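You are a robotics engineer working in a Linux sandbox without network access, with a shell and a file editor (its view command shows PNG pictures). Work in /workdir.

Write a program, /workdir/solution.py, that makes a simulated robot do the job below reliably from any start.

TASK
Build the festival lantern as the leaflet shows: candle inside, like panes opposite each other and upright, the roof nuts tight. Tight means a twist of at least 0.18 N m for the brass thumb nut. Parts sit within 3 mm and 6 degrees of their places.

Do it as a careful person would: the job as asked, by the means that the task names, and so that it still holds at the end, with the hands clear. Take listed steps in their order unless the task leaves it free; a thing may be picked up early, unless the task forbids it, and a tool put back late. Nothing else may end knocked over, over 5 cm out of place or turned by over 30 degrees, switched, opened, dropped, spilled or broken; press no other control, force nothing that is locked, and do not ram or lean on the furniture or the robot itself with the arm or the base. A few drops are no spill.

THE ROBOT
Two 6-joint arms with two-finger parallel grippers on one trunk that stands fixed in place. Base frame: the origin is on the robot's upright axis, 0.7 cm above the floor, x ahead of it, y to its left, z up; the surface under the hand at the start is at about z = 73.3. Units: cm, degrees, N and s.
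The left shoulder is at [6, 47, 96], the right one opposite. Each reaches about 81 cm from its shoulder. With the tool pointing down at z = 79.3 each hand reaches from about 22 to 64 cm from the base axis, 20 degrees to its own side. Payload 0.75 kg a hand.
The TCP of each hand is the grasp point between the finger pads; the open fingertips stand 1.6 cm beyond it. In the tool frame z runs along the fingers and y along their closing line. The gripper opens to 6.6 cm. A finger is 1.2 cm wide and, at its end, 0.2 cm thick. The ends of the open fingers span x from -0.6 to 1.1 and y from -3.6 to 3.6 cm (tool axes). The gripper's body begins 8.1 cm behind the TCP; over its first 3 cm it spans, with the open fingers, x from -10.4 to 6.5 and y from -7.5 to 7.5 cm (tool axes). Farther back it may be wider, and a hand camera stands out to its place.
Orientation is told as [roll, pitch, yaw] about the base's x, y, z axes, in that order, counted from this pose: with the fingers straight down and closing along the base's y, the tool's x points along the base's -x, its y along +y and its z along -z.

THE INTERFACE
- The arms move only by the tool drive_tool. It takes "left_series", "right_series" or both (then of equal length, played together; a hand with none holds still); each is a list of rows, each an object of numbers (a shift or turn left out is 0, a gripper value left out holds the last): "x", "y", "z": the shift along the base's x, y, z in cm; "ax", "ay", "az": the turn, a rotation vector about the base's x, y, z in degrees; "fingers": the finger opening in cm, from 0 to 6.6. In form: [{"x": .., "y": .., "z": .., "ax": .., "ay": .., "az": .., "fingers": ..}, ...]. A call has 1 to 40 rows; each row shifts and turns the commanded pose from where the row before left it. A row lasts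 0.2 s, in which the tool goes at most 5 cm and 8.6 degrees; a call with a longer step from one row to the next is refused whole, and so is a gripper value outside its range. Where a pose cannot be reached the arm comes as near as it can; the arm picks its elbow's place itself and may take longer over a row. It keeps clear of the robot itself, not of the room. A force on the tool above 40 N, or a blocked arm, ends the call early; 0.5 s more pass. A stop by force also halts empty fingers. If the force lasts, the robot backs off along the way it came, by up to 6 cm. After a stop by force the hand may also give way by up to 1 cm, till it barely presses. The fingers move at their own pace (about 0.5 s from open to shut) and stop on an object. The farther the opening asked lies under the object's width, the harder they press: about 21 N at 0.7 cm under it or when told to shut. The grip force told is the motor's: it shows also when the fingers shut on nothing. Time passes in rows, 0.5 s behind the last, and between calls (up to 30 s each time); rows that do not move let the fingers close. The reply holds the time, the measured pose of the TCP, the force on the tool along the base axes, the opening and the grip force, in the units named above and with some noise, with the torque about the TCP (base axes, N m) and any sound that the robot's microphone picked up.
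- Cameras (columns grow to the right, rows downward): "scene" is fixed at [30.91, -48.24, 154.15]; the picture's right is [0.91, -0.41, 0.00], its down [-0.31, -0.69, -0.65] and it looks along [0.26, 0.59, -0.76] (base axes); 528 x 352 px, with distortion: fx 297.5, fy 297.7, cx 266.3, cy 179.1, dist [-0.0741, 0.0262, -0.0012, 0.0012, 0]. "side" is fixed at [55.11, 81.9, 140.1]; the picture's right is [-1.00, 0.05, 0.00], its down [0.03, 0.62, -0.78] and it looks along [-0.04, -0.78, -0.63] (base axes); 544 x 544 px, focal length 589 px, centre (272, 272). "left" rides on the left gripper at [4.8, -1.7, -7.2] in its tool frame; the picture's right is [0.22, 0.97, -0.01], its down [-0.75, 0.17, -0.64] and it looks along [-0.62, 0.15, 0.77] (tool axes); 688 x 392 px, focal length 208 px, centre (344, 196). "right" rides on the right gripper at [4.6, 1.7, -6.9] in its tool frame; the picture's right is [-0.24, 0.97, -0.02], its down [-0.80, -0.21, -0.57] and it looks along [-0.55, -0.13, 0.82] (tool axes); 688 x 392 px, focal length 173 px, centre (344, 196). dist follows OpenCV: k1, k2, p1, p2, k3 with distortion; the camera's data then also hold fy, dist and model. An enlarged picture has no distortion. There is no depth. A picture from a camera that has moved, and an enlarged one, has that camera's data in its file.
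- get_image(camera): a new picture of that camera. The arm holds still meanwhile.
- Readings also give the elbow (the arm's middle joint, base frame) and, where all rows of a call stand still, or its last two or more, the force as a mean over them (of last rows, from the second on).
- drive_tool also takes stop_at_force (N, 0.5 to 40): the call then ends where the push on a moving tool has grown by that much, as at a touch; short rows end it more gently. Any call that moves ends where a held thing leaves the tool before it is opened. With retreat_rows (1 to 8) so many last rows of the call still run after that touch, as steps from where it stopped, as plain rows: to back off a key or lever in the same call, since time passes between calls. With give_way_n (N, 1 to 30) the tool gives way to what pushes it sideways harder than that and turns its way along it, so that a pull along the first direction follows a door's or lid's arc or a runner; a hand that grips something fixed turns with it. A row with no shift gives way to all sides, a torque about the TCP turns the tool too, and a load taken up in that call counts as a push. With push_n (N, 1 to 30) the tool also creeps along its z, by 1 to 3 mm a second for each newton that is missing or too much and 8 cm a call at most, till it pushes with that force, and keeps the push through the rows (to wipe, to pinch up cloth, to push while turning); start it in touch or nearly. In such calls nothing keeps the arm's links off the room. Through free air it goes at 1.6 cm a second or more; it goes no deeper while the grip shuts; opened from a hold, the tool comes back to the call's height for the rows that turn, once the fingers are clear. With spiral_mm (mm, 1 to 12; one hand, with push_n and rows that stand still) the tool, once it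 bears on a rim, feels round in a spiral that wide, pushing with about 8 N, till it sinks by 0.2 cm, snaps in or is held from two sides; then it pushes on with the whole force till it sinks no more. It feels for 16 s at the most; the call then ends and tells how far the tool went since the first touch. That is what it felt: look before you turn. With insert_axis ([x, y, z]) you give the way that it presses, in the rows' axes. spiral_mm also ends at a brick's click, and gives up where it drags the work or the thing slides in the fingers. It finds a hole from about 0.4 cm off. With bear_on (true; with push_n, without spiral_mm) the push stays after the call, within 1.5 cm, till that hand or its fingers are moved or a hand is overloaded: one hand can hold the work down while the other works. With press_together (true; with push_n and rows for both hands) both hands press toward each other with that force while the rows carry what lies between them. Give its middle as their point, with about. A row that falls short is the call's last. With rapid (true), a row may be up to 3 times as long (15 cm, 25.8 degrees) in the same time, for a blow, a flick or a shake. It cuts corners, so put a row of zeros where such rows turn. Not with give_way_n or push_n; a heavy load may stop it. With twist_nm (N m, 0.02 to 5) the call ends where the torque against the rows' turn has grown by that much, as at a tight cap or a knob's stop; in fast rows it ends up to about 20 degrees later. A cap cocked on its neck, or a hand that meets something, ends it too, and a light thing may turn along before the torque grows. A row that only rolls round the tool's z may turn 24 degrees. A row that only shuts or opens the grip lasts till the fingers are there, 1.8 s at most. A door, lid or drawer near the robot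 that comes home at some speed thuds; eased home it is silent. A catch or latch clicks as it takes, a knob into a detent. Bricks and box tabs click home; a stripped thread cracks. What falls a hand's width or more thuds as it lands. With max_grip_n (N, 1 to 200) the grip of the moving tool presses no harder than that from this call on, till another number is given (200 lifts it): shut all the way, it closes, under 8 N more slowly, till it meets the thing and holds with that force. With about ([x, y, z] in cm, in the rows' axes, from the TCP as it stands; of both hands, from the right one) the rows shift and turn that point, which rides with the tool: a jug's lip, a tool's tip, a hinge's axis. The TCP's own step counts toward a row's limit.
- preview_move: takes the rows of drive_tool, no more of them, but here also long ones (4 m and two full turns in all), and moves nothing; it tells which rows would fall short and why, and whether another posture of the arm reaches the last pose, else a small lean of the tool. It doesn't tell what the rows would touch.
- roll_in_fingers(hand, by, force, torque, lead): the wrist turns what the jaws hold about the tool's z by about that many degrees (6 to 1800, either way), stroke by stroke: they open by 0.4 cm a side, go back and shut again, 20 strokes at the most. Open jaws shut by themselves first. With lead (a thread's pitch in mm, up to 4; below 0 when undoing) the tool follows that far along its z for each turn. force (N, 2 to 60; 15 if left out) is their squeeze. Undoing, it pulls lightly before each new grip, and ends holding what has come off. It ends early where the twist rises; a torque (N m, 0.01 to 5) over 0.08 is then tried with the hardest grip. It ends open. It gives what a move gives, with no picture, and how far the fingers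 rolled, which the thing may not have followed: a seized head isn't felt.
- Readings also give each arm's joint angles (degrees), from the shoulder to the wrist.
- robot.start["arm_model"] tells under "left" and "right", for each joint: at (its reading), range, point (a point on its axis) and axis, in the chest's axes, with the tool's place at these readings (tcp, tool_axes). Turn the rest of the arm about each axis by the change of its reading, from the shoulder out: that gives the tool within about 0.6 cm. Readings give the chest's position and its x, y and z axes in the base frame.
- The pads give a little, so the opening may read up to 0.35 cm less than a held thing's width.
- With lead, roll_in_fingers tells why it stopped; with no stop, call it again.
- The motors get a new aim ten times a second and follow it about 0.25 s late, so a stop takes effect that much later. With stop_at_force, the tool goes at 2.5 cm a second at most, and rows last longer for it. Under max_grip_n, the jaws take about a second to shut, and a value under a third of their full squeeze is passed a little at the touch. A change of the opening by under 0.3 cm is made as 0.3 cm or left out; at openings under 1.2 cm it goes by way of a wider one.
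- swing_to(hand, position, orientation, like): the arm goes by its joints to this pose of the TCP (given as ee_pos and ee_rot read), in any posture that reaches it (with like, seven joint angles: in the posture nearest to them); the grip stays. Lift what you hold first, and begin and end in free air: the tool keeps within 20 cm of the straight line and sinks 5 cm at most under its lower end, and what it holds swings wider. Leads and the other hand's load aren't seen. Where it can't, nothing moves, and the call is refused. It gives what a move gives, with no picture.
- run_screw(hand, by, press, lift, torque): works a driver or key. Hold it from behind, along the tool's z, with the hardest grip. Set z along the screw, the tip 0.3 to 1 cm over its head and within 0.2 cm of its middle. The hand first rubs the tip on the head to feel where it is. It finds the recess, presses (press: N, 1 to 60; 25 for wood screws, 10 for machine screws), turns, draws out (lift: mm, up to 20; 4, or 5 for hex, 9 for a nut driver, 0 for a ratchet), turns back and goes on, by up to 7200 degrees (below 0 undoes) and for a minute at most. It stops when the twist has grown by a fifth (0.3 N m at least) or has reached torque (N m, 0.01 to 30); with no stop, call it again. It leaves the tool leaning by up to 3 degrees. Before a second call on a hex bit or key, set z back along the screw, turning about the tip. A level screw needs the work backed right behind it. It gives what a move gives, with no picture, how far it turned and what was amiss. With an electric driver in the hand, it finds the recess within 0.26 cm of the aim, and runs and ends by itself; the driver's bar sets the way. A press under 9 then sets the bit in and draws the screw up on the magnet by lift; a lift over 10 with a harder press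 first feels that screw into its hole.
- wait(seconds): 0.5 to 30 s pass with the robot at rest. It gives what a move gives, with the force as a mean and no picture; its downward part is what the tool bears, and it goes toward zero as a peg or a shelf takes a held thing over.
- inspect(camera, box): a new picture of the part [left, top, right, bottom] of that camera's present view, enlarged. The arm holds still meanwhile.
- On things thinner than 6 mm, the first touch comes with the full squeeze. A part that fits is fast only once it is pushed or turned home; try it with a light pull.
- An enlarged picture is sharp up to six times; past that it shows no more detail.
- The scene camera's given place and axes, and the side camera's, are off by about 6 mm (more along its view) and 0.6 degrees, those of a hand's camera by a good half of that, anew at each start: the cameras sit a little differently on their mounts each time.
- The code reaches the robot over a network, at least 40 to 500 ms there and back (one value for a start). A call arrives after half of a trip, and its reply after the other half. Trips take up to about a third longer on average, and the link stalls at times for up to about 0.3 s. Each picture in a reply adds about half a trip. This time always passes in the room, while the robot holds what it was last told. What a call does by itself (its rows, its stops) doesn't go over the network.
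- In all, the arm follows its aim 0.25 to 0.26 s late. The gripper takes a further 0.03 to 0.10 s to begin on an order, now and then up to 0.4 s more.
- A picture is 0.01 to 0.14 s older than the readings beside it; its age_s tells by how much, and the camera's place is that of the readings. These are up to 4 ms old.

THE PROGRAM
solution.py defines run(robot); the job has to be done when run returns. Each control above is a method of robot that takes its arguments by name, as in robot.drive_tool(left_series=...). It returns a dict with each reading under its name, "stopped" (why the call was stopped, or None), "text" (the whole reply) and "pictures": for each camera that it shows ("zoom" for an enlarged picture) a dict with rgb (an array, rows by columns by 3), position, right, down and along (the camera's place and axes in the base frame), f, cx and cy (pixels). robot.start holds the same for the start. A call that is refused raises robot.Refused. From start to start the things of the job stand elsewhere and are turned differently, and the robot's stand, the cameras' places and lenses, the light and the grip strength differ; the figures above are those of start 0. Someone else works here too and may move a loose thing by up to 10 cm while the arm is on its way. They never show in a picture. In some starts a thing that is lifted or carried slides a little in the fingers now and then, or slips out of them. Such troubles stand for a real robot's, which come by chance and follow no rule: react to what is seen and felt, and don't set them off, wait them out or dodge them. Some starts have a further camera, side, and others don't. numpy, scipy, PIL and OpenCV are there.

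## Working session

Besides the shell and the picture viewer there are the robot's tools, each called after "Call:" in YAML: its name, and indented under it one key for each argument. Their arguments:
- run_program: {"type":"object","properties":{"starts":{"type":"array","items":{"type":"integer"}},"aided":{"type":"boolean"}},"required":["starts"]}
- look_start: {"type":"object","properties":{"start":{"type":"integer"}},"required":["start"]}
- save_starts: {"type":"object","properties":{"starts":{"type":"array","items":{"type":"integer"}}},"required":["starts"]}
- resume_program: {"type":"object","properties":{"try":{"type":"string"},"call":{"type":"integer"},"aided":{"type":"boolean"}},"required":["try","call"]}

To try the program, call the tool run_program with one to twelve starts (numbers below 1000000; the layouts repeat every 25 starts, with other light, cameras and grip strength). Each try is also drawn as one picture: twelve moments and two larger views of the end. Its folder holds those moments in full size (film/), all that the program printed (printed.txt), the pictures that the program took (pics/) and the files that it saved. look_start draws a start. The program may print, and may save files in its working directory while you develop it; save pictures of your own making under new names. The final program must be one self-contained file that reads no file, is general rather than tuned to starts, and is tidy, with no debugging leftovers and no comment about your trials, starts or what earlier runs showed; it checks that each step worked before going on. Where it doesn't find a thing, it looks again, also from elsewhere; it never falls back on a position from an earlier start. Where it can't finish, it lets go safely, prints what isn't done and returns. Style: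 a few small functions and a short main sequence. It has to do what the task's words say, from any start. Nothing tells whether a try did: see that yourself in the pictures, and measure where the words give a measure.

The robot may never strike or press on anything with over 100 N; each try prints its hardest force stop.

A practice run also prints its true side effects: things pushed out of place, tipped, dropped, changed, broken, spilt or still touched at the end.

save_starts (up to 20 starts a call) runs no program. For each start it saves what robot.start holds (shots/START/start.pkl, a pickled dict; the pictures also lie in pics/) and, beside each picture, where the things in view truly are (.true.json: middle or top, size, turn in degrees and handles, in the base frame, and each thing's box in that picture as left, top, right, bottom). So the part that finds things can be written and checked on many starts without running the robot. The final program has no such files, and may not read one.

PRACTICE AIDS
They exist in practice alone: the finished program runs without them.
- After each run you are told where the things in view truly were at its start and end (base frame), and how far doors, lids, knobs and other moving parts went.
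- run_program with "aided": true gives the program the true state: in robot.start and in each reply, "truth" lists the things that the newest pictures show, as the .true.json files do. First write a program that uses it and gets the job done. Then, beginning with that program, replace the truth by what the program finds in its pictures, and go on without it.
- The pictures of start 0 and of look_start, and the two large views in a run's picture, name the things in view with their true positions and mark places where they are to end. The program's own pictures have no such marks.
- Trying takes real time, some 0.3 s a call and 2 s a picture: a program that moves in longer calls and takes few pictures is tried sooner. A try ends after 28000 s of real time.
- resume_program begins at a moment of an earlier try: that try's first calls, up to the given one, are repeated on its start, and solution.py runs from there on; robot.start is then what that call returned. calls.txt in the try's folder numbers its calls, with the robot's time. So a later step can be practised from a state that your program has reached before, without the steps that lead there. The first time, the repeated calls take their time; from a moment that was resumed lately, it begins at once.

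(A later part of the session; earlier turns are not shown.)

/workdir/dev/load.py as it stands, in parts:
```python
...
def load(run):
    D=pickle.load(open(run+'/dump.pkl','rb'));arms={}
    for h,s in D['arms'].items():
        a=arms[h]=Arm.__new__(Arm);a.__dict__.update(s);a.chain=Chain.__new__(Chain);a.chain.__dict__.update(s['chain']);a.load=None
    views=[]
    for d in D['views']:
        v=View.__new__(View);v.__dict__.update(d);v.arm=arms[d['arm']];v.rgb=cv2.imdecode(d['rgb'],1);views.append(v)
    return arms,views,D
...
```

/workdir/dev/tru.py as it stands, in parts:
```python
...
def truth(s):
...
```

```bash
cd /workdir && ls && wc -l src/* && cat src/a_core.py src/b_arm.py
```

```text
__pycache__
cal
dev
exp
pics
runs
sheet.py
shots
solution.py
src
start0
stats.py
  133 src/a_core.py
  189 src/b_arm.py
   74 src/c_calib.py
   76 src/d_shapes.py
   92 src/e_fit.py
  564 total
"""Builds the festival lantern with two soft arms and their hand cameras.

Poses are 4 x 4 matrices in the base frame; lengths are in cm and angles in degrees.
"""
import itertools
from dataclasses import dataclass, replace
from functools import cached_property

import cv2
import numpy as np
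from scipy import ndimage, sparse
from scipy.spatial import ConvexHull, KDTree
from scipy.spatial.transform import Rotation


class Failure(Exception):
    """A step that could not be done."""


# ---------------------------------------------------------------- poses and fitting

def pose(shift=(0, 0, 0), turn=(0, 0, 0)):
    matrix = np.eye(4)
    matrix[:3, :3] = cv2.Rodrigues(np.radians(np.asarray(turn, float)))[0]
    matrix[:3, 3] = shift
    return matrix


def frame(axes, origin):
    return pose(origin, Rotation.from_matrix(np.transpose(axes)).as_rotvec(degrees=True))


def upright(position, yaw=0.0):
    return pose(position, (0, 0, yaw))


def raised(matrix, height):
    return pose((0, 0, height)) @ matrix


def inverse(matrix):
    return np.linalg.inv(matrix)


def carry(matrix, points):
    return np.asarray(points, float) @ matrix[:3, :3].T + matrix[:3, 3]


def nudged(matrix, step):
    """The pose shifted by step[:3] and turned about its own origin by step[3:]."""
    return pose(matrix[:3, 3] + step[:3], step[3:6]) @ pose(-matrix[:3, 3]) @ matrix


def step_between(start, end):
    turn = Rotation.from_matrix(end[:3, :3] @ start[:3, :3].T).as_rotvec(degrees=True)
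    return np.r_[end[:3, 3] - start[:3, 3], turn]


def yaw_of(matrix):
    return np.degrees(np.arctan2(matrix[1, 0], matrix[0, 0]))


def tilt_of(matrix):
    return np.degrees(np.arccos(np.clip(matrix[2, 2], -1, 1)))


def wrapped(angle, period=360):
    return (angle + period / 2) % period - period / 2


def length(vectors):
    return np.linalg.norm(vectors, axis=-1)


def unit(vectors):
    return vectors / (length(vectors)[..., None] + 1e-12)


FINGERS_DOWN = pose(turn=(0, 180, 0))


def hand_pose(position, heading, lean=0.0, roll=0.0):
    """Fingers down, then leaning so that they point a little along the heading."""
    return upright(position, heading) @ pose(turn=(0, -lean, 0)) @ pose(turn=(0, 0, roll)) @ FINGERS_DOWN


def slopes(function, x, step=1e-3):
    """The value of a function and its Jacobian."""
    value = function(x)
    return value, np.stack([(function(x + d) - value) / step for d in np.eye(len(x)) * step], -1)


def fit_step(x, misfit, jacobian, weights, spread):
    """One weighted Gauss-Newton step on unknowns that lie within about `spread` of zero."""
    normal = jacobian.T @ (jacobian * weights[:, None]) + np.diag(spread ** -2.0)
    return x - np.linalg.solve(normal, jacobian.T @ (misfit * weights) + x * spread ** -2.0)


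# ---------------------------------------------------------------- the arms

class Chain:
    """The kinematics of one arm: waist, shoulder, elbow, forearm roll, wrist and hand roll."""

    def __init__(self, start, side):
        model = start["arm_model"][side]
        shoulder, elbow, wrist = np.array(model["point"])[[1, 3, 5]]
        self.shoulder = shoulder + start["chest position"]
        self.upper, self.fore, self.hand = length(np.diff([shoulder, elbow, wrist, model["tcp"]], axis=0))
        self.crook = np.degrees(np.arctan2(length((elbow - shoulder)[:2]), (elbow - shoulder)[2])) - model["at"][1]
        self.limits = np.delete(model["range"], 2, axis=0)

    def forward(self, angles):
        waist, shoulder, elbow, forearm, wrist, roll = angles
        return (upright(self.shoulder, waist) @ pose(turn=(0, shoulder + self.crook, 0))
                @ pose((0, 0, self.upper), (0, elbow - self.crook, 0)) @ upright((0, 0, self.fore), forearm)
                @ pose(turn=(0, wrist, 0)) @ upright((0, 0, self.hand), roll))

    def solve(self, tool):
        """The joint angles, elbow up, for a pose of the tool; out of reach, those of the stretched arm."""
        x, y, z = wrist = carry(tool, (0, 0, -self.hand)) - self.shoulder
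        bend = np.arccos(min(1, (wrist @ wrist - self.upper ** 2 - self.fore ** 2) / (2 * self.upper * self.fore)))
        rise = np.arctan2(np.hypot(x, y), z) - np.arctan2(np.sin(bend), self.upper / self.fore + np.cos(bend))
        waist, rise, bend = np.degrees([np.arctan2(y, x), rise, bend])
        hand = pose(turn=(0, -rise - bend, 0)) @ pose(turn=(0, 0, -waist)) @ tool
        forearm = wrapped(np.degrees(np.arctan2(hand[1, 2], hand[0, 2])), 180)
        hand = pose(turn=(0, 0, -forearm)) @ hand
        pitch, roll = np.degrees(np.arctan2([hand[0, 2], hand[1, 0]], [hand[2, 2], hand[1, 1]]))
        return np.array([waist, rise - self.crook, bend + self.crook, forearm, pitch, roll])

    def allows(self, angles):
        """Whether a posture keeps off the joints' ends, the stretched elbow and the straight wrist."""
        return (angles[2] > 30 and abs(angles[3]) < 75 and angles[4] > 10
                and np.all((angles > self.limits[:, 0] + 10) & (angles < self.limits[:, 1] - 10)))


def camera_pose(picture):
    return frame([picture["right"], picture["down"], picture["along"]], picture["position"])


class View:
    """A picture from a hand's camera."""

    def __init__(self, arm, picture):
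        self.arm, self.gap, self.rgb = arm, arm.gap, np.ascontiguousarray(picture["rgb"])
        self.focal, self.centre = picture["f"], np.array([picture["cx"], picture["cy"]])
        self.angles = arm.chain.solve(camera_pose(picture) @ inverse(arm.told_seat))
        self.camera = arm.camera(self.angles)
        self.size = np.array(self.rgb.shape[1::-1])

    @property
    def tool(self):
        return self.camera @ inverse(self.arm.seat)

    def project(self, points):
        local = carry(inverse(self.camera), points)
        return local[..., :2] / np.maximum(local[..., 2:], 0.5) * self.focal + self.centre - 0.5

    def shows(self, pixels, margin=2):
        return np.all((pixels > margin) & (pixels < self.size - 1 - margin), axis=-1)

    @cached_property
    def edges(self):
        """The picture's edge points, to be looked up by place and direction, and how marked each is."""
        smooth = cv2.GaussianBlur(np.sqrt(self.rgb + np.float32(8)), (0, 0), 0.7 + self.focal / 1500)
        dx, dy = cv2.Scharr(smooth, -1, 1, 0) / 32, cv2.Scharr(smooth, -1, 0, 1) / 32
        dx, dy = (2 * d - d.mean(2, keepdims=True) for d in (dx, dy))
        tensor = ((dx + 1j * dy) ** 2).sum(2)
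        strength = np.sqrt(np.abs(tensor))
        floor = max(0.03, 3 * np.median(strength))
        row, column = np.nonzero(strength > floor)
        angle = np.angle(tensor[row, column]) / 2
        pixels, normals = np.c_[column, row], np.c_[np.cos(angle), np.sin(angle)]
        before, peak, after = (ndimage.map_coordinates(strength, (pixels + k * normals).T[::-1], order=1)
                               for k in (-1, 0, 1))
        keep = (peak > before) & (peak > after)
        shift = (after - before)[keep] / (4 * peak - 2 * before - 2 * after)[keep]
        points = pixels[keep] + shift[:, None] * normals[keep]
        return KDTree(self.keyed(points, normals[keep])), np.minimum(1, np.sqrt(peak[keep] / (4 * floor)))

    def keyed(self, pixels, normals):
        x, y = normals[..., :1], normals[..., 1:]
        return np.concatenate([pixels, (x * x - y * y) * self.focal / 80, 2 * x * y * self.focal / 80], -1)


class Arm:
    """One arm: goes to true poses in spite of the sag and the friction of its joints."""

    def __init__(self, robot, side):
        self.robot, self.side, self.sign = robot, side, 1 if side == "left" else -1
        self.chain = Chain(robot.start, side)
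        self.lens = robot.start["pictures"][side]
        model = robot.start["arm_model"][side]
        tool = frame(model["tool_axes"], np.add(model["tcp"], robot.start["chest position"]))
        self.told_seat = inverse(tool) @ camera_pose(self.lens)
        self.correct(np.zeros(15))
        self.note(robot.start)
        self.sag = np.array([0, -0.8, -0.6, 0, 0, 0])
        self.friction = np.array([0.16, 0.75, 0.42, 0.17, 0.18, 0.17])
        self.load = self.grip = None
        self.renew_order()

    def correct(self, errors):
        """Takes into account the errors of the joints' zeros, of the camera's seat and of the arm's place."""
        self.errors = errors
        self.zeros, self.seat = errors[:6], pose(errors[6:9], errors[9:12]) @ self.told_seat
        middle = hand_pose((48, 25 * self.sign, 95), 0)
        slip = self.chain.forward(self.chain.solve(middle) + self.zeros) - middle
        self.place = pose(errors[12:] - slip[:3, 3])

    def note(self, reply):
        turn = Rotation.from_euler("xyz", reply[f"{self.side}_ee_rot"], degrees=True).as_rotvec(degrees=True)
        self.angles = self.chain.solve(pose(reply[f"{self.side}_ee_pos"], turn) @ FINGERS_DOWN)
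        self.gap = reply[f"{self.side}_finger_gap"]
        self.reply = reply

    @property
    def tool(self):
        return self.place @ self.chain.forward(self.angles + self.zeros)

    def camera(self, angles):
        return self.place @ self.chain.forward(angles + self.zeros) @ self.seat

    def bearing(self, point):
        return np.degrees(np.arctan2(point[1] - self.chain.shoulder[1], point[0] - self.chain.shoulder[0]))

    def posture(self, goal):
        """The joints' readings that truly put the tool at the goal."""
        return self.chain.solve(inverse(self.place) @ goal) - self.zeros

    def reaches(self, *goals):
        return all(self.chain.allows(self.posture(goal)) for goal in goals)

    def renew_order(self):
        """Gives the arm an absolute order where it stands, for the rows of later calls to count from."""
        self.order = self.angles + self.sag
        goal = self.chain.forward(self.order) @ FINGERS_DOWN
        turn = Rotation.from_matrix(goal[:3, :3]).as_euler("xyz", degrees=True)
        self.note(self.robot.swing_to(hand=self.side, position=goal[:3, 3].tolist(), orientation=turn.tolist()))

    def drive(self, orders, fingers=None, **options):
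        """Sends joint orders as rows of tool steps; False if the call was stopped."""
        for first in range(0, len(orders), 40):
            part = orders[first:first + 40]
            tools = [self.chain.forward(order) for order in [self.order, *part]]
            rows = [dict(zip(("x", "y", "z", "ax", "ay", "az"), step_between(a, b).tolist()))
                    for a, b in zip(tools, tools[1:])]
            if fingers is not None:
                rows[0]["fingers"] = float(np.clip(fingers, 0, 6.6))
            self.note(self.robot.drive_tool(**{f"{self.side}_series": rows}, **options))
            self.order = np.array(part[-1])
            TRACE(self, rows, options)
            if self.reply["stopped"]:
                self.order = self.angles + self.sag
                return False
        return True

    def follow(self, postures, pace=1.0, fingers=None, learn=True):
        """Glides through the postures, leading each joint by its friction."""
        path = np.array([self.angles, *postures])
        tools = [self.chain.forward(angles) for angles in path]
        steps = np.array([step_between(a, b) for a, b in zip(tools, tools[1:])])
        cost = np.r_[0, np.cumsum(np.maximum(length(steps[:, :3]) / 2.2, length(steps[:, 3:]) / 4.5) + 1e-6)]
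        count = int(cost[-1] / pace + min(3, 1 + 5 * cost[-1]))
        eased = (1 - np.cos(np.linspace(0, np.pi, count + 1))) / 2 * cost[-1]
        aims = np.transpose([np.interp(eased, cost, joint) for joint in path.T])
        ways = np.tanh(np.diff(aims, axis=0) / np.diff(eased)[:, None] * min(cost[-1], 1) / 0.08)
        done = self.drive(aims[1:] + self.sag + self.friction * ways, fingers)
        if done and learn:
            self.sag += 0.6 * np.clip(path[-1] - self.angles, -1.5, 1.5)
        return done

    def line(self, goal, start=None):
        """The postures along the straight way to the goal."""
        start = self.tool if start is None else start
        step = step_between(start, goal)
        count = int(max(length(step[:3]), length(step[3:]) / 4)) + 1
        if not self.reaches(goal):
            raise Failure(f"the {self.side} hand cannot reach {goal[:3, 3].round()}")
        return [self.posture(nudged(start, step * (k + 1) / count)) for k in range(count)]

    def move(self, goal, **how):
        return self.follow(self.line(goal), **how)

    def swing(self, goal, **how):
        """Goes to a pose by turning the joints evenly."""
        return self.follow(np.linspace(self.angles, self.line(goal, goal)[0], 30)[1:], **how)

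    def look(self, around=None):
        """A new picture; enlarged to the given points, if any."""
        if around is not None:
            local = carry(inverse(self.camera(self.angles)), around)
            pixels = local[:, :2] / np.maximum(local[:, 2:], 0.5) * self.lens["f"] + [self.lens["cx"], self.lens["cy"]]
            size = np.array(self.lens["rgb"].shape[1::-1])
            low, high = np.clip([pixels.min(0) - 8, pixels.max(0) + 8], 0, size)
            half = size / 2 * max(0.2, *((high - low) / size))
            if half[0] < 0.45 * size[0]:
                middle = np.clip((low + high) / 2, half, size - half)
                box = [int(round(v)) for v in (*(middle - half), *(middle + half))]
                return View(self, self.robot.inspect(camera=self.side, box=box)["pictures"]["zoom"])
        return View(self, self.robot.get_image(camera=self.side)["pictures"][self.side])

    def stand(self, x, y, z, heading, lean, roll):
        """Opens the hand and takes it to a pose that is given for the left one and mirrored for the right."""
        self.swing(hand_pose((x, y * self.sign, z), heading * self.sign, lean, roll * self.sign), fingers=OPEN)

    def park(self):
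        self.stand(*STATIONS[0])

    def survey(self):
        views = []
        for station in STATIONS:
            self.stand(*station)
            views.append(self.look())
        self.park()
        return views


OPEN = 6.6
STATIONS = [(30, 44, 102, 0, 20, 0), (44, 50, 101, -15, 20, -15), (58, 50, 100, -50, 20, -40),
            (59, 34, 100, -15, 20, 10), (46, 32, 101, 20, 5, 0), (51, 17, 100, 15, 28, 55),
            (36, 20, 99, 10, 22, 0), (49, 7, 100, -35, 32, 15), (38, 1, 99, -30, 30, 35),
            (28, 10, 104, -45, 5, 0), (42, 27, 99, -30, 35, 0), (50, 26, 100, -70, 10, -45)]
```

```bash
cd /workdir && cat src/c_calib.py src/d_shapes.py src/e_fit.py
```

```text
# ---------------------------------------------------------------- calibration

# How far an arm's joint zeros (6), its camera's seat (shift 3, turn 3) and its place (3) may be off.
CALIBRATION_SPREAD = np.tile([0.8, 0.4, 0.6, 3, 2, 6, 0.35, 0.35, 0.4, 0.3, 0.3, 0.01, 0.4, 0.4, 0.4], 2)


def landmarks(view):
    """Rays through the distinctive spots of a picture, and what each spot looks like."""
    grey = cv2.cvtColor(view.rgb, cv2.COLOR_RGB2GRAY)
    grey = cv2.resize(cv2.convertScaleAbs(grey, alpha=130 / np.percentile(grey, 70)), None, fx=2, fy=2,
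                      interpolation=cv2.INTER_CUBIC)
    spots, looks = cv2.SIFT_create(1500, contrastThreshold=0.015).detectAndCompute(grey, None)
    pixels = (np.array([spot.pt for spot in spots]) + 0.25) / 2
    rays = np.c_[(pixels - view.centre) / view.focal, np.ones(len(pixels))]
    free = ~behind_fingers(view, carry(view.camera, rays * 30))
    return unit(rays[free]), np.sqrt(looks / looks.sum(1, keepdims=True))[free]


def like_spots(first, second):
    """The index pairs of the spots that look clearly most alike in two pictures."""
    distance = 1 - first @ second.T
    best, runner_up = np.partition(distance, 1, axis=1)[:, :2].T
    a, b = np.arange(len(first)), distance.argmin(1)
    return np.c_[a, b][(best < 0.55 * runner_up) & (distance.argmin(0)[b] == a)]


def calibrate(arms, views):
    """Finds the joints' zeros and the cameras' seats that make the rays of all pictures meet.

    Returns the points in which they meet.
    """
    rays, looks = zip(*map(landmarks, views))
    counts = [len(bundle) for bundle in rays]
    rays, owner, first = np.concatenate(rays), np.repeat(range(len(views)), counts), np.cumsum([0, *counts])
    pairs = np.concatenate([like_spots(looks[i], looks[j]) + first[[i, j]]
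                            for i, j in itertools.combinations(range(len(views)), 2)])

    def lines(x, spots):
        for arm, errors in zip(arms, x.reshape(2, -1)):
            arm.correct(errors)
        for view in views:
            view.camera = view.arm.camera(view.angles)
        cameras = np.array([view.camera for view in views])[owner[spots]]
        return cameras[:, :3, 3], np.einsum("nij,nj->ni", cameras[:, :3, :3], rays[spots])

    def pair_misses(x):
        (eye_a, a), (eye_b, b) = lines(x, pairs[:, 0]), lines(x, pairs[:, 1])
        plane_a, plane_b = np.cross(eye_a - eye_b, a), np.cross(eye_a - eye_b, b)
        return np.degrees((plane_a * b).sum(1) / length(np.c_[plane_a, plane_b]))

    def meeting(x):
        eyes, ways = lines(x, spots)
        across = np.eye(3) - ways[:, None] * ways[:, :, None]
        points = np.linalg.solve((members @ across.reshape(-1, 9)).reshape(-1, 3, 3) + 1e-9 * np.eye(3),
                                 (members @ np.einsum("nij,nj->ni", across, eyes))[..., None])[track, :, 0]
        return points, np.degrees(unit(points - eyes) - ways)

    x = np.zeros(len(CALIBRATION_SPREAD))
    for tolerance in np.geomspace(6, 0.1, 12):
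        misses, jacobian = slopes(pair_misses, x)
        x = fit_step(x, misses, jacobian, 0.2 / (tolerance ** 2 + misses ** 2), CALIBRATION_SPREAD)
    for tolerance in (0.6, 0.4, 0.25, 0.15, 0.1, 0.1, 0.1, 0.1):
        spots, links = np.unique(pairs[np.abs(pair_misses(x)) < 0.25], return_inverse=True)
        graph = sparse.coo_array((np.ones(len(links)), links.T), shape=(len(spots),) * 2)
        track = sparse.csgraph.connected_components(graph, directed=False)[1]
        members = sparse.csr_array((np.ones(len(track)), (track, range(len(track)))))
        misses, jacobian = slopes(lambda x: meeting(x)[1].ravel(), x)
        worst = ndimage.maximum(length(misses.reshape(-1, 3)), track, track)
        weights = (tolerance / (tolerance ** 2 + worst ** 2 / 4)) ** 2
        x = fit_step(x, misses, jacobian, np.repeat(weights, 3), CALIBRATION_SPREAD)
    DEBUG("calib", len(pairs), len(spots), (worst < 0.3).mean(), np.bincount(np.bincount(track[worst < 0.3]))[2:8], "\n", x.reshape(2, 15))
    return meeting(x)[0][(worst < 0.3) & (np.bincount(track)[track] > 2)]


# ---------------------------------------------------------------- shapes

def box(x, y=None):
    return np.array([(1, -1), (1, 1), (-1, 1), (-1, -1)]) * (x, x if y is None else y)


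def disc(radius, sides=24, phase=0.0):
    angles = (np.arange(sides) + phase) * 2 * np.pi / sides
    return radius * np.c_[np.cos(angles), np.sin(angles)]


class Solid:
    """A body spanned by outlines at rising heights.

    Its `edges` are rows of: point, direction, the normals of the two faces that meet there.
    Its `planes` bound its convex hull; a hollow one is a bore, which hides nothing.
    """

    def __init__(self, *levels, at=(0, 0), hollow=False, spacing=0.4):
        rings = np.array([np.c_[outline + np.array(at), np.full(len(outline), z)] for outline, z in levels])
        rings = rings[:, ::-1] if hollow else rings
        ahead = np.roll(rings, -1, 1)
        sides = unit(np.cross(ahead[:-1] - rings[:-1], rings[1:] - rings[:-1]))
        up = np.broadcast_to([0.0, 0, 1], sides[:1].shape)
        faces = np.concatenate([-up, sides, up])
        across = np.stack([rings, ahead, faces[:-1], faces[1:]], 2).reshape(-1, 4, 3)
        along = np.stack([rings[:-1], rings[1:], np.roll(sides, 1, 1), sides], 2).reshape(-1, 4, 3)
        edges = []
        for a, b, first, second in across[-len(rings[0]):] if hollow else np.concatenate([across, along]):
            count = max(1, round(length(b - a) / spacing))
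            edges += [(a + (b - a) * (k + 0.5) / count, unit(b - a), first, second) for k in range(count)]
        self.edges, self.corners = np.array(edges), rings.reshape(-1, 3)
        self.planes = None if hollow else np.unique(ConvexHull(self.corners).equations.round(5), axis=0)


class Shape:
    def __init__(self, *solids):
        self.edges = np.concatenate([solid.edges for solid in solids])
        self.corners = np.concatenate([solid.corners for solid in solids])
        self.hulls = [solid.planes for solid in solids if solid.planes is not None]
        self.height, self.radius = self.corners[:, 2].max(), length(self.corners[:, :2]).max()

    def hides(self, placed, eye, points, margin=-0.03):
        """Which points this shape, so placed, hides from the eye."""
        eye, points = carry(inverse(placed), eye), carry(inverse(placed), points)
        hidden = np.zeros(len(points), bool)
        for planes in self.hulls:
            rates = planes[:, :3] @ (points - eye).T + 1e-9
            crossings = (margin - planes @ np.r_[eye, 1])[:, None] / rates
            hidden |= np.where(rates < 0, crossings, 0).max(0) < np.where(rates > 0, crossings, 1).min(0)
        return hidden


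# The parts at their usual size; the lantern's scale is measured.
RODS, FLOOR, POST_HEIGHT, EAVES = box(5.5), 2.2, 11.5, 0.8
GROOVED = np.concatenate([np.array([(1.1, -1.1), (1.1, -0.25), (0.7, -0.25), (0.7, 0.25), (1.1, 0.25)])
                          @ pose(turn=(0, 0, -angle))[:2, :2] for angle in range(0, 360, 90)])
BASE = Shape(Solid((box(7.8), 0), (box(7.8), 1.1), (box(7.2), FLOOR)),
             Solid((disc(2.42), FLOOR), (disc(2.42), 3.1)), Solid((disc(2.12), FLOOR), (disc(2.12), 3.1), hollow=True),
             *[Solid((box(0.4), FLOOR), (box(0.4), 12.85), (box(0.27), 13.5), at=rod) for rod in RODS],
             *[Solid((disc(0.3, 12), 13.5), (disc(0.3, 12), 15.05), (disc(0.21, 12), 15.2), at=rod, spacing=0.15)
               for rod in RODS])
POST = Shape(Solid((GROOVED, 0), (GROOVED, POST_HEIGHT), spacing=0.2),
             Solid((box(0.43), 0), (box(0.43), POST_HEIGHT), hollow=True, spacing=0.2))
PANE = Shape(Solid((box(4.72, 0.2), 0), (box(4.72, 0.2), 11.4), spacing=0.2))
CANDLE = Shape(Solid((disc(1.88, 32), 0), (disc(1.88, 32), 5.5)),
               Solid((disc(0.3, 12), 5.5), (disc(0.43, 12), 6.2), (disc(0.08, 12), 7.3)))
ROOF = Shape(Solid((box(7.8), 0), (box(7.8), EAVES)),
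             *[Solid((disc(0.38, 12), 0), (disc(0.38, 12), EAVES), at=rod, hollow=True) for rod in RODS],
             Solid((disc(4.13, 8, 0.5), EAVES), (disc(4.13, 8, 0.5), 1), (disc(0.9, 8, 0.5), 4)),
             Solid((disc(1.12), 4), (disc(1.12), 5.9)))
NUT = Shape(Solid((disc(1.22, 32), 0), (disc(1.22, 32), 1.2), (disc(0.6, 32), 1.72), (disc(0.1, 32), 1.85)))
FINGER = Shape(Solid((box(1.87, 0.9) + (0, 1.35), -3.4), (box(0.5, 0.05) + (0.37, 0.05), 1.55)),
               Solid((box(3.5, 2.5) + (-1, 3), -9), (box(2.65, 1.1) + (0.15, 1.65), -5), (box(2.3, 1) + (0.3, 1.45), -3.8)))


# ---------------------------------------------------------------- fitting shapes to pictures

@dataclass(eq=False)
class Part:
    """A thing of the job; its pose is that of the middle of its foot."""

    name: str
    shape: Shape
    pose: np.ndarray
    scale: float = 1.0

    @property
    def placed(self):
        return self.pose * [self.scale, self.scale, self.scale, 1]

    def changed(self, step):
        """Shifted, turned and grown by the seven numbers of the step."""
        return replace(self, pose=nudged(self.pose, step), scale=self.scale + step[6])


def behind_fingers(view, points):
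    fingers = (view.tool @ np.diag([1, side, 1, 1]) @ pose((0, view.gap / 2, 0)) for side in (1, -1))
    return np.any([FINGER.hides(finger, view.camera[:3, 3], points, 0.1) for finger in fingers], axis=0)


class Outline:
    """The edges of a part that one view can show, and how they lie to the edges of its picture."""

    def __init__(self, part, view, others, most):
        eye = view.camera[:3, 3]
        point, _, first, second = part.shape.edges.transpose(1, 0, 2)
        sight = unit(carry(inverse(part.placed), eye) - point)
        facing = np.sort([(first * sight).sum(1), (second * sight).sum(1)], axis=0)
        edges = part.shape.edges[(facing[1] > 0) & ((facing[0] < 0) | ((first * second).sum(1) < 0.75))]
        world = carry(part.placed, edges[:, 0])
        seen = view.shows(view.project(world)) & ~behind_fingers(view, world)
        for other in [part, *others]:
            seen[seen] = ~other.shape.hides(other.placed, eye, world[seen])
        self.view, self.edges = view, np.random.default_rng(0).permutation(edges[seen])[:most]
        self.pixel = length(carry(part.placed, self.edges[:, 0]) - eye) / view.focal

    def pixels(self, part):
        return self.view.project(carry(part.placed, self.edges[:, 0]))

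    def match(self, part, tolerance):
        """For each edge: its normal in the picture, the nearest like edge point, and how well that fits."""
        pixels = self.pixels(part)
        ahead = self.view.project(carry(part.placed, self.edges[:, 0] + 0.01 * self.edges[:, 1]))
        normals = unit(ahead - pixels)[:, ::-1] * (1, -1)
        tree, marked = self.view.edges
        apart, nearest = tree.query(self.view.keyed(pixels, normals), eps=0.3)
        found = tree.data[nearest, :2]
        across = ((found - pixels) * normals).sum(1)
        width = np.maximum(tolerance / self.pixel, 0.7)
        loose = apart / (2 * width + self.view.focal / 250)
        return normals, found, marked[nearest] / (1 + (across / width) ** 2 + loose ** 4)


def agreement(part, outlines, tolerance):
    return np.concatenate([outline.match(part, tolerance)[2] for outline in outlines]).mean()


def polished(part, outlines, step, spread, tolerances):
    """The step that lays the part's edges on those of the pictures."""
    for tolerance in tolerances:
        normals, found, weights = map(np.concatenate, zip(*(o.match(part.changed(step), tolerance) for o in outlines)))
        width = np.maximum(tolerance / np.concatenate([outline.pixel for outline in outlines]), 0.7)

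        def misses(x):
            moved = part.changed(x)
            return ((np.concatenate([outline.pixels(moved) for outline in outlines]) - found) * normals).sum(1)

        step = fit_step(step, *slopes(misses, step), (0.3 * weights / width) ** 2, spread)
    return step


def fit(part, views, spread, others=(), tries=60):
    """The part as the views show it, within about `spread` of its present pose, and the share of its edges seen."""
    spread = np.maximum(spread, 1e-4)
    others = [other for other in others if other is not part]
    rough = [Outline(part, view, others, 120) for view in views]
    if sum(len(outline.edges) for outline in rough) < 15:
        return part, 0.0
    steps = np.random.default_rng(0).uniform(-1, 1, (tries, 7)) * spread * np.minimum(np.arange(tries) / 10, 1)[:, None]
    steps = sorted(steps, key=lambda step: -agreement(part.changed(step), rough, 0.25))[:1 + tries // 15]
    steps = [polished(part, rough, step, spread, (0.3, 0.2, 0.12, 0.07, 0.05)) for step in steps]
    step = max(steps, key=lambda step: agreement(part.changed(step), rough, 0.05))
    fine = [Outline(part.changed(step), view, others, 600) for view in views]
    part = part.changed(polished(part, fine, step, spread, (0.1, 0.06, 0.04, 0.03, 0.03)))
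    return part, agreement(part, fine, 0.06)
```

```bash
cd /workdir && cat dev/build.sh dev/debug.py dev/load.py exp/cal22.py exp/e4.py exp/e5.py; ls dev exp cal
```

```text
#!/bin/bash
cd /workdir; cat src/*.py dev/debug.py "$@" > solution.py && python3 -m py_compile solution.py && echo built


import pickle, time, os
np.set_printoptions(suppress=True, precision=2, linewidth=200)
_LOG = []
_VIEWS = []
_CALLS = [0]
def DEBUG(*a):
    _LOG.append(' '.join(('%.3f' % x if isinstance(x, float) else str(x)) for x in a))
def TRACE(arm, rows, options):
    r = arm.reply
    extra = [l for l in r['text'].split('\n') if not l.startswith(('time', 'left', 'right', 'chest'))]
    _LOG.append('    . t%.1f %s n%d %s lag%s gap %.2f %.0fN F%s %s %s %s' % (r['time'], arm.side[0], len(rows), arm.tool[:3, 3], arm.order - arm.sag - arm.angles, arm.gap, r[arm.side + '_finger_force'], r[arm.side + '_ft_force'], options or '', 'STOPPED ' + r['stopped'] if r['stopped'] else '', extra or ''))
_vi = View.__init__
def _v(self, arm, picture):
    _vi(self, arm, picture); self.n = len(_VIEWS); _VIEWS.append(self); _LOG.append('    . view %d %s f=%.0f' % (self.n, arm.side, self.focal))
View.__init__ = _v
def arm_state(a):
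    return {k: v for k, v in a.__dict__.items() if k not in ('robot', 'chain', 'load')} | dict(chain=a.chain.__dict__)
def dump(**more):
    open('debug.txt', 'w').write('\n'.join(_LOG) + '\n')
    arms = {v.arm.side: arm_state(v.arm) for v in _VIEWS}
    pickle.dump(dict(arms=arms, views=[{k: (x.side if k == 'arm' else cv2.imencode('.png', x)[1] if k == 'rgb' else x) for k, x in v.__dict__.items() if k in ('arm', 'gap', 'rgb', 'focal', 'centre', 'angles', 'camera', 'size', 'n')} for v in _VIEWS], **more), open('dump.pkl', 'wb'))
import sys,pickle,os;sys.path.insert(0,'/workdir/dev')
from tru import truth
import glob
for f in sorted(glob.glob('/workdir/src/*.py')): exec(compile(open(f).read(),f,'exec'))
np.set_printoptions(suppress=True,precision=2,linewidth=200)
DEBUG=print
def TRACE(*a): pass
def load(run):
    D=pickle.load(open(run+'/dump.pkl','rb'));arms={}
    for h,s in D['arms'].items():
        a=arms[h]=Arm.__new__(Arm);a.__dict__.update(s);a.chain=Chain.__new__(Chain);a.chain.__dict__.update(s['chain']);a.load=None
    views=[]
    for d in D['views']:
        v=View.__new__(View);v.__dict__.update(d);v.arm=arms[d['arm']];v.rgb=cv2.imdecode(d['rgb'],1);views.append(v)
    return arms,views,D
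def tile(ims,cols,out='/tmp/s.png',k=1.0):
    ims=[cv2.resize(i,None,fx=k,fy=k,interpolation=cv2.INTER_AREA) for i in ims];ims+= [ims[0]*0]*(-len(ims)%cols)
    cv2.imwrite(out,np.vstack([np.hstack(ims[i:i+cols]) for i in range(0,len(ims),cols)])[...,::-1])
def lab(v,im=None):
    im=v.rgb.copy() if im is None else im;cv2.putText(im,str(v.n),(5,22),0,.8,(0,255,0),2);return im
def draw(v,parts,k=1,edges=False,gain=1.0):
    im=cv2.resize(cv2.convertScaleAbs(v.rgb,alpha=gain),None,fx=k,fy=k,interpolation=cv2.INTER_CUBIC)
    if edges:
        for (x,y),m in zip(v.edges[0].data[:,:2],v.edges[1]): im[min(int((y+.5)*k),im.shape[0]-1),min(int((x+.5)*k),im.shape[1]-1)]=(0,255*m,255)
    for p in parts:
        o=Outline(p,v,[q for q in parts if q is not p],3000)
        if len(o.edges):
          for (x,y),w in zip(o.pixels(p),o.match(p,.06)[2]): cv2.circle(im,(int(((x+.5)*k-.5)*16),int(((y+.5)*k-.5)*16)),16,(0,255,0) if w>.4 else (255,0,255),-1,cv2.LINE_AA,4)
    return lab(v,im)
def tp(t): return upright(np.array(t['centre'])-[0,0,t['size'][2]/2],t['yaw'])
def loadc(run,s,flip=False):
    arms,V,D=load(run);E,X=pickle.load(open(f'/workdir/cal/{s}.pkl','rb'))
    for h,a in arms.items():
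        if flip: a.chain=Chain(pickle.load(open(f'/workdir/shots/{s}/start.pkl','rb')),h)
        a.correct(E[h])
    for v in V:
        if flip and v.arm.side=='left': v.angles=v.angles*[-1,1,1,-1,1,-1]
        v.camera=v.arm.camera(v.angles)
    return arms,V,X

def ball(c,r): return np.array(c)+np.r_[np.eye(3),-np.eye(3)]*r
def precal(arms):
    for arm,v in zip(arms,np.array([[-1.46,0.23,-0.4,0.23,-3.51,-1.39,0.09,0.41,0.48,-0.03,0,0],[-0.06,-0.05,0.52,-3.78,1.39,-1.82,-0.01,0.03,-0.2,-0.23,0.1,0]])):
        arm.zeros,arm.seat=v[:6],pose(v[6:9],v[9:])@arm.told_seat
def aim(a,target,dist,facing,lean):
    b=a.bearing(target);g=hand_pose(target,b,lean,facing-b)
    return g@pose(-(a.seat[:3,3]+dist*unit(np.array([-0.25,0.08*a.sign,1]))))

def run(robot):
  try:
    arms=L,R=Arm(robot,'left'),Arm(robot,'right');T=robot.start['truth'];precal(arms)
    g=lambda n:[upright(t['centre'],t['yaw']) for t in T if n in t['name']]
    R.swing(hand_pose([40,-25,100],45,10))
    R.chain.allows=lambda a:True;R.swing(hand_pose([33,2,95],62,82,0),fingers=6.6)
    for roll,gap in((-30,2.2),(15,2.2),(60,2.2),(105,2.2),(150,2.2),(120,0),(120,6.6),(30,6.6),(-60,6.6)):
        L.swing(hand_pose([44,22,98],-40,0,roll),fingers=gap);L.drive([L.order]*2);p=L.tool[:3,3]
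        R.look(ball(p+[0,0,3],5));R.look(ball(p+[0,0,8],12));L.look()
    R.swing(hand_pose([36,-25,100],45,10));R.park()
    B=g('base')[0]@pose((0,0,-7.6));b=B[:3,3]
    rods=carry(B,np.c_[box(5.45),[7.5]*4]);rod=min(rods,key=lambda p:length(p[:2]-[20,12]))
    h=L.bearing(rod)+wrapped(yaw_of(B)-L.bearing(rod),90)
    G=hand_pose(rod,h,20)@pose((0,0,-1.2))
    L.swing(raised(G@pose((0,0,-8)),10),fingers=4);L.move(G@pose((0,0,-5)));L.move(G,pace=.4)
    L.drive([L.order]*4,fingers=0);L.look()
    way=unit(np.array([31,7])-b[:2]);end=np.r_[np.array([31,7])+7.7*way,rod[2]]
    L.move(hand_pose(end,h,5)@pose((0,0,-1.2)),pace=.4,learn=False);L.look();DEBUG(L.angles)
    L.drive([L.order]*4,fingers=4);L.move(raised(L.tool,12));L.park();robot.get_image(camera='scene');robot.get_image(camera='side')
  finally: dump()

def run(robot):
  try:
    arms=L,R=Arm(robot,'left'),Arm(robot,'right')
    R.park()
    for a in arms: a.survey()
  finally: dump()
cal:
0.pkl
1.pkl
11.pkl
12.pkl
14.pkl
15.pkl
17.pkl
2.pkl
22.pkl
3.pkl
5.pkl
8.pkl
parts0.pkl
parts1.pkl
parts11.pkl
parts12.pkl
parts14.pkl
parts15.pkl
parts17.pkl
parts2.pkl
parts22.pkl
parts3.pkl
parts5.pkl
parts8.pkl

dev:
base0.py
build.sh
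cal_all.py
debug.py
dims.py
fitkin.py
kin.py
load.py
sfm.py
shapes0.py
tru.py
truthfit.py

exp:
cal22.py
e1.py
e2.py
e3.py
e4.py
e5.py
```

View /workdir/start0/pics/000_scene.png

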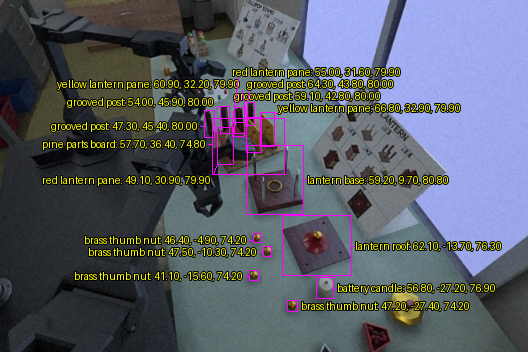

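View /workdir/start0/pics/000_side.png

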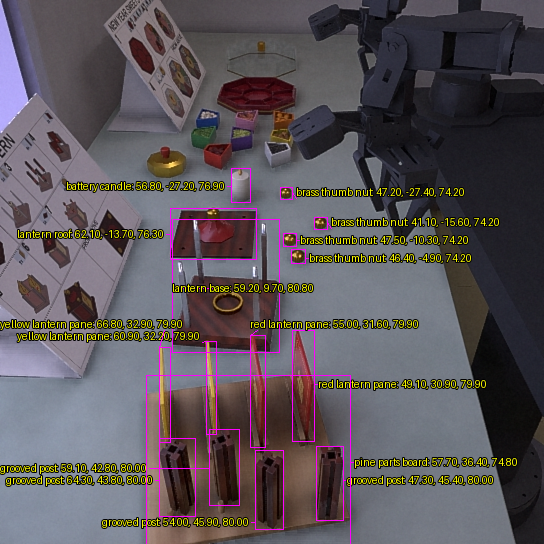

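```bash
cd /workdir && cat dev/tru.py; python3 -c "
exec(open('dev/load.py').read())
for t in truth(0): print(t)
"; ls runs/016_start0; ls runs | tail -30
```

```text
import json,glob,pickle,numpy as np
def truth(s):
    T={};seen=set()
    for f in glob.glob(f'/workdir/shots/{s%25}/pics/*.true.json')+glob.glob(f'/workdir/shots/{s%25+25}/pics/*.true.json'):
        for t in json.load(open(f))['things']:
            k=(t['name'],tuple(t['centre']))
            if k in seen: continue
            seen.add(k);n=t['name'];n={'lantern base':'base','grooved post':'post','red lantern pane':'red','yellow lantern pane':'yellow','battery candle':'candle','lantern roof':'roof','brass thumb nut':'nut'}.get(n,n)
            T.setdefault(n,[]).append(t)
    return T
base
post
red
yellow
candle
roof
nut
pine parts board
cal.pkl
calls.txt
debug.txt
dump.pkl
film
film.png
pics
printed.txt
solution.py
003_start4
004_start0
005_start0
006_start0
006_start1
007_start1
008_start1
009_start1
010_start22
011_start22
012_start22
013_start22
014_start22
015_start22
016_start0
016_start1
016_start11
016_start12
016_start14
016_start15
016_start17
016_start2
016_start22
016_start3
016_start5
016_start8
```

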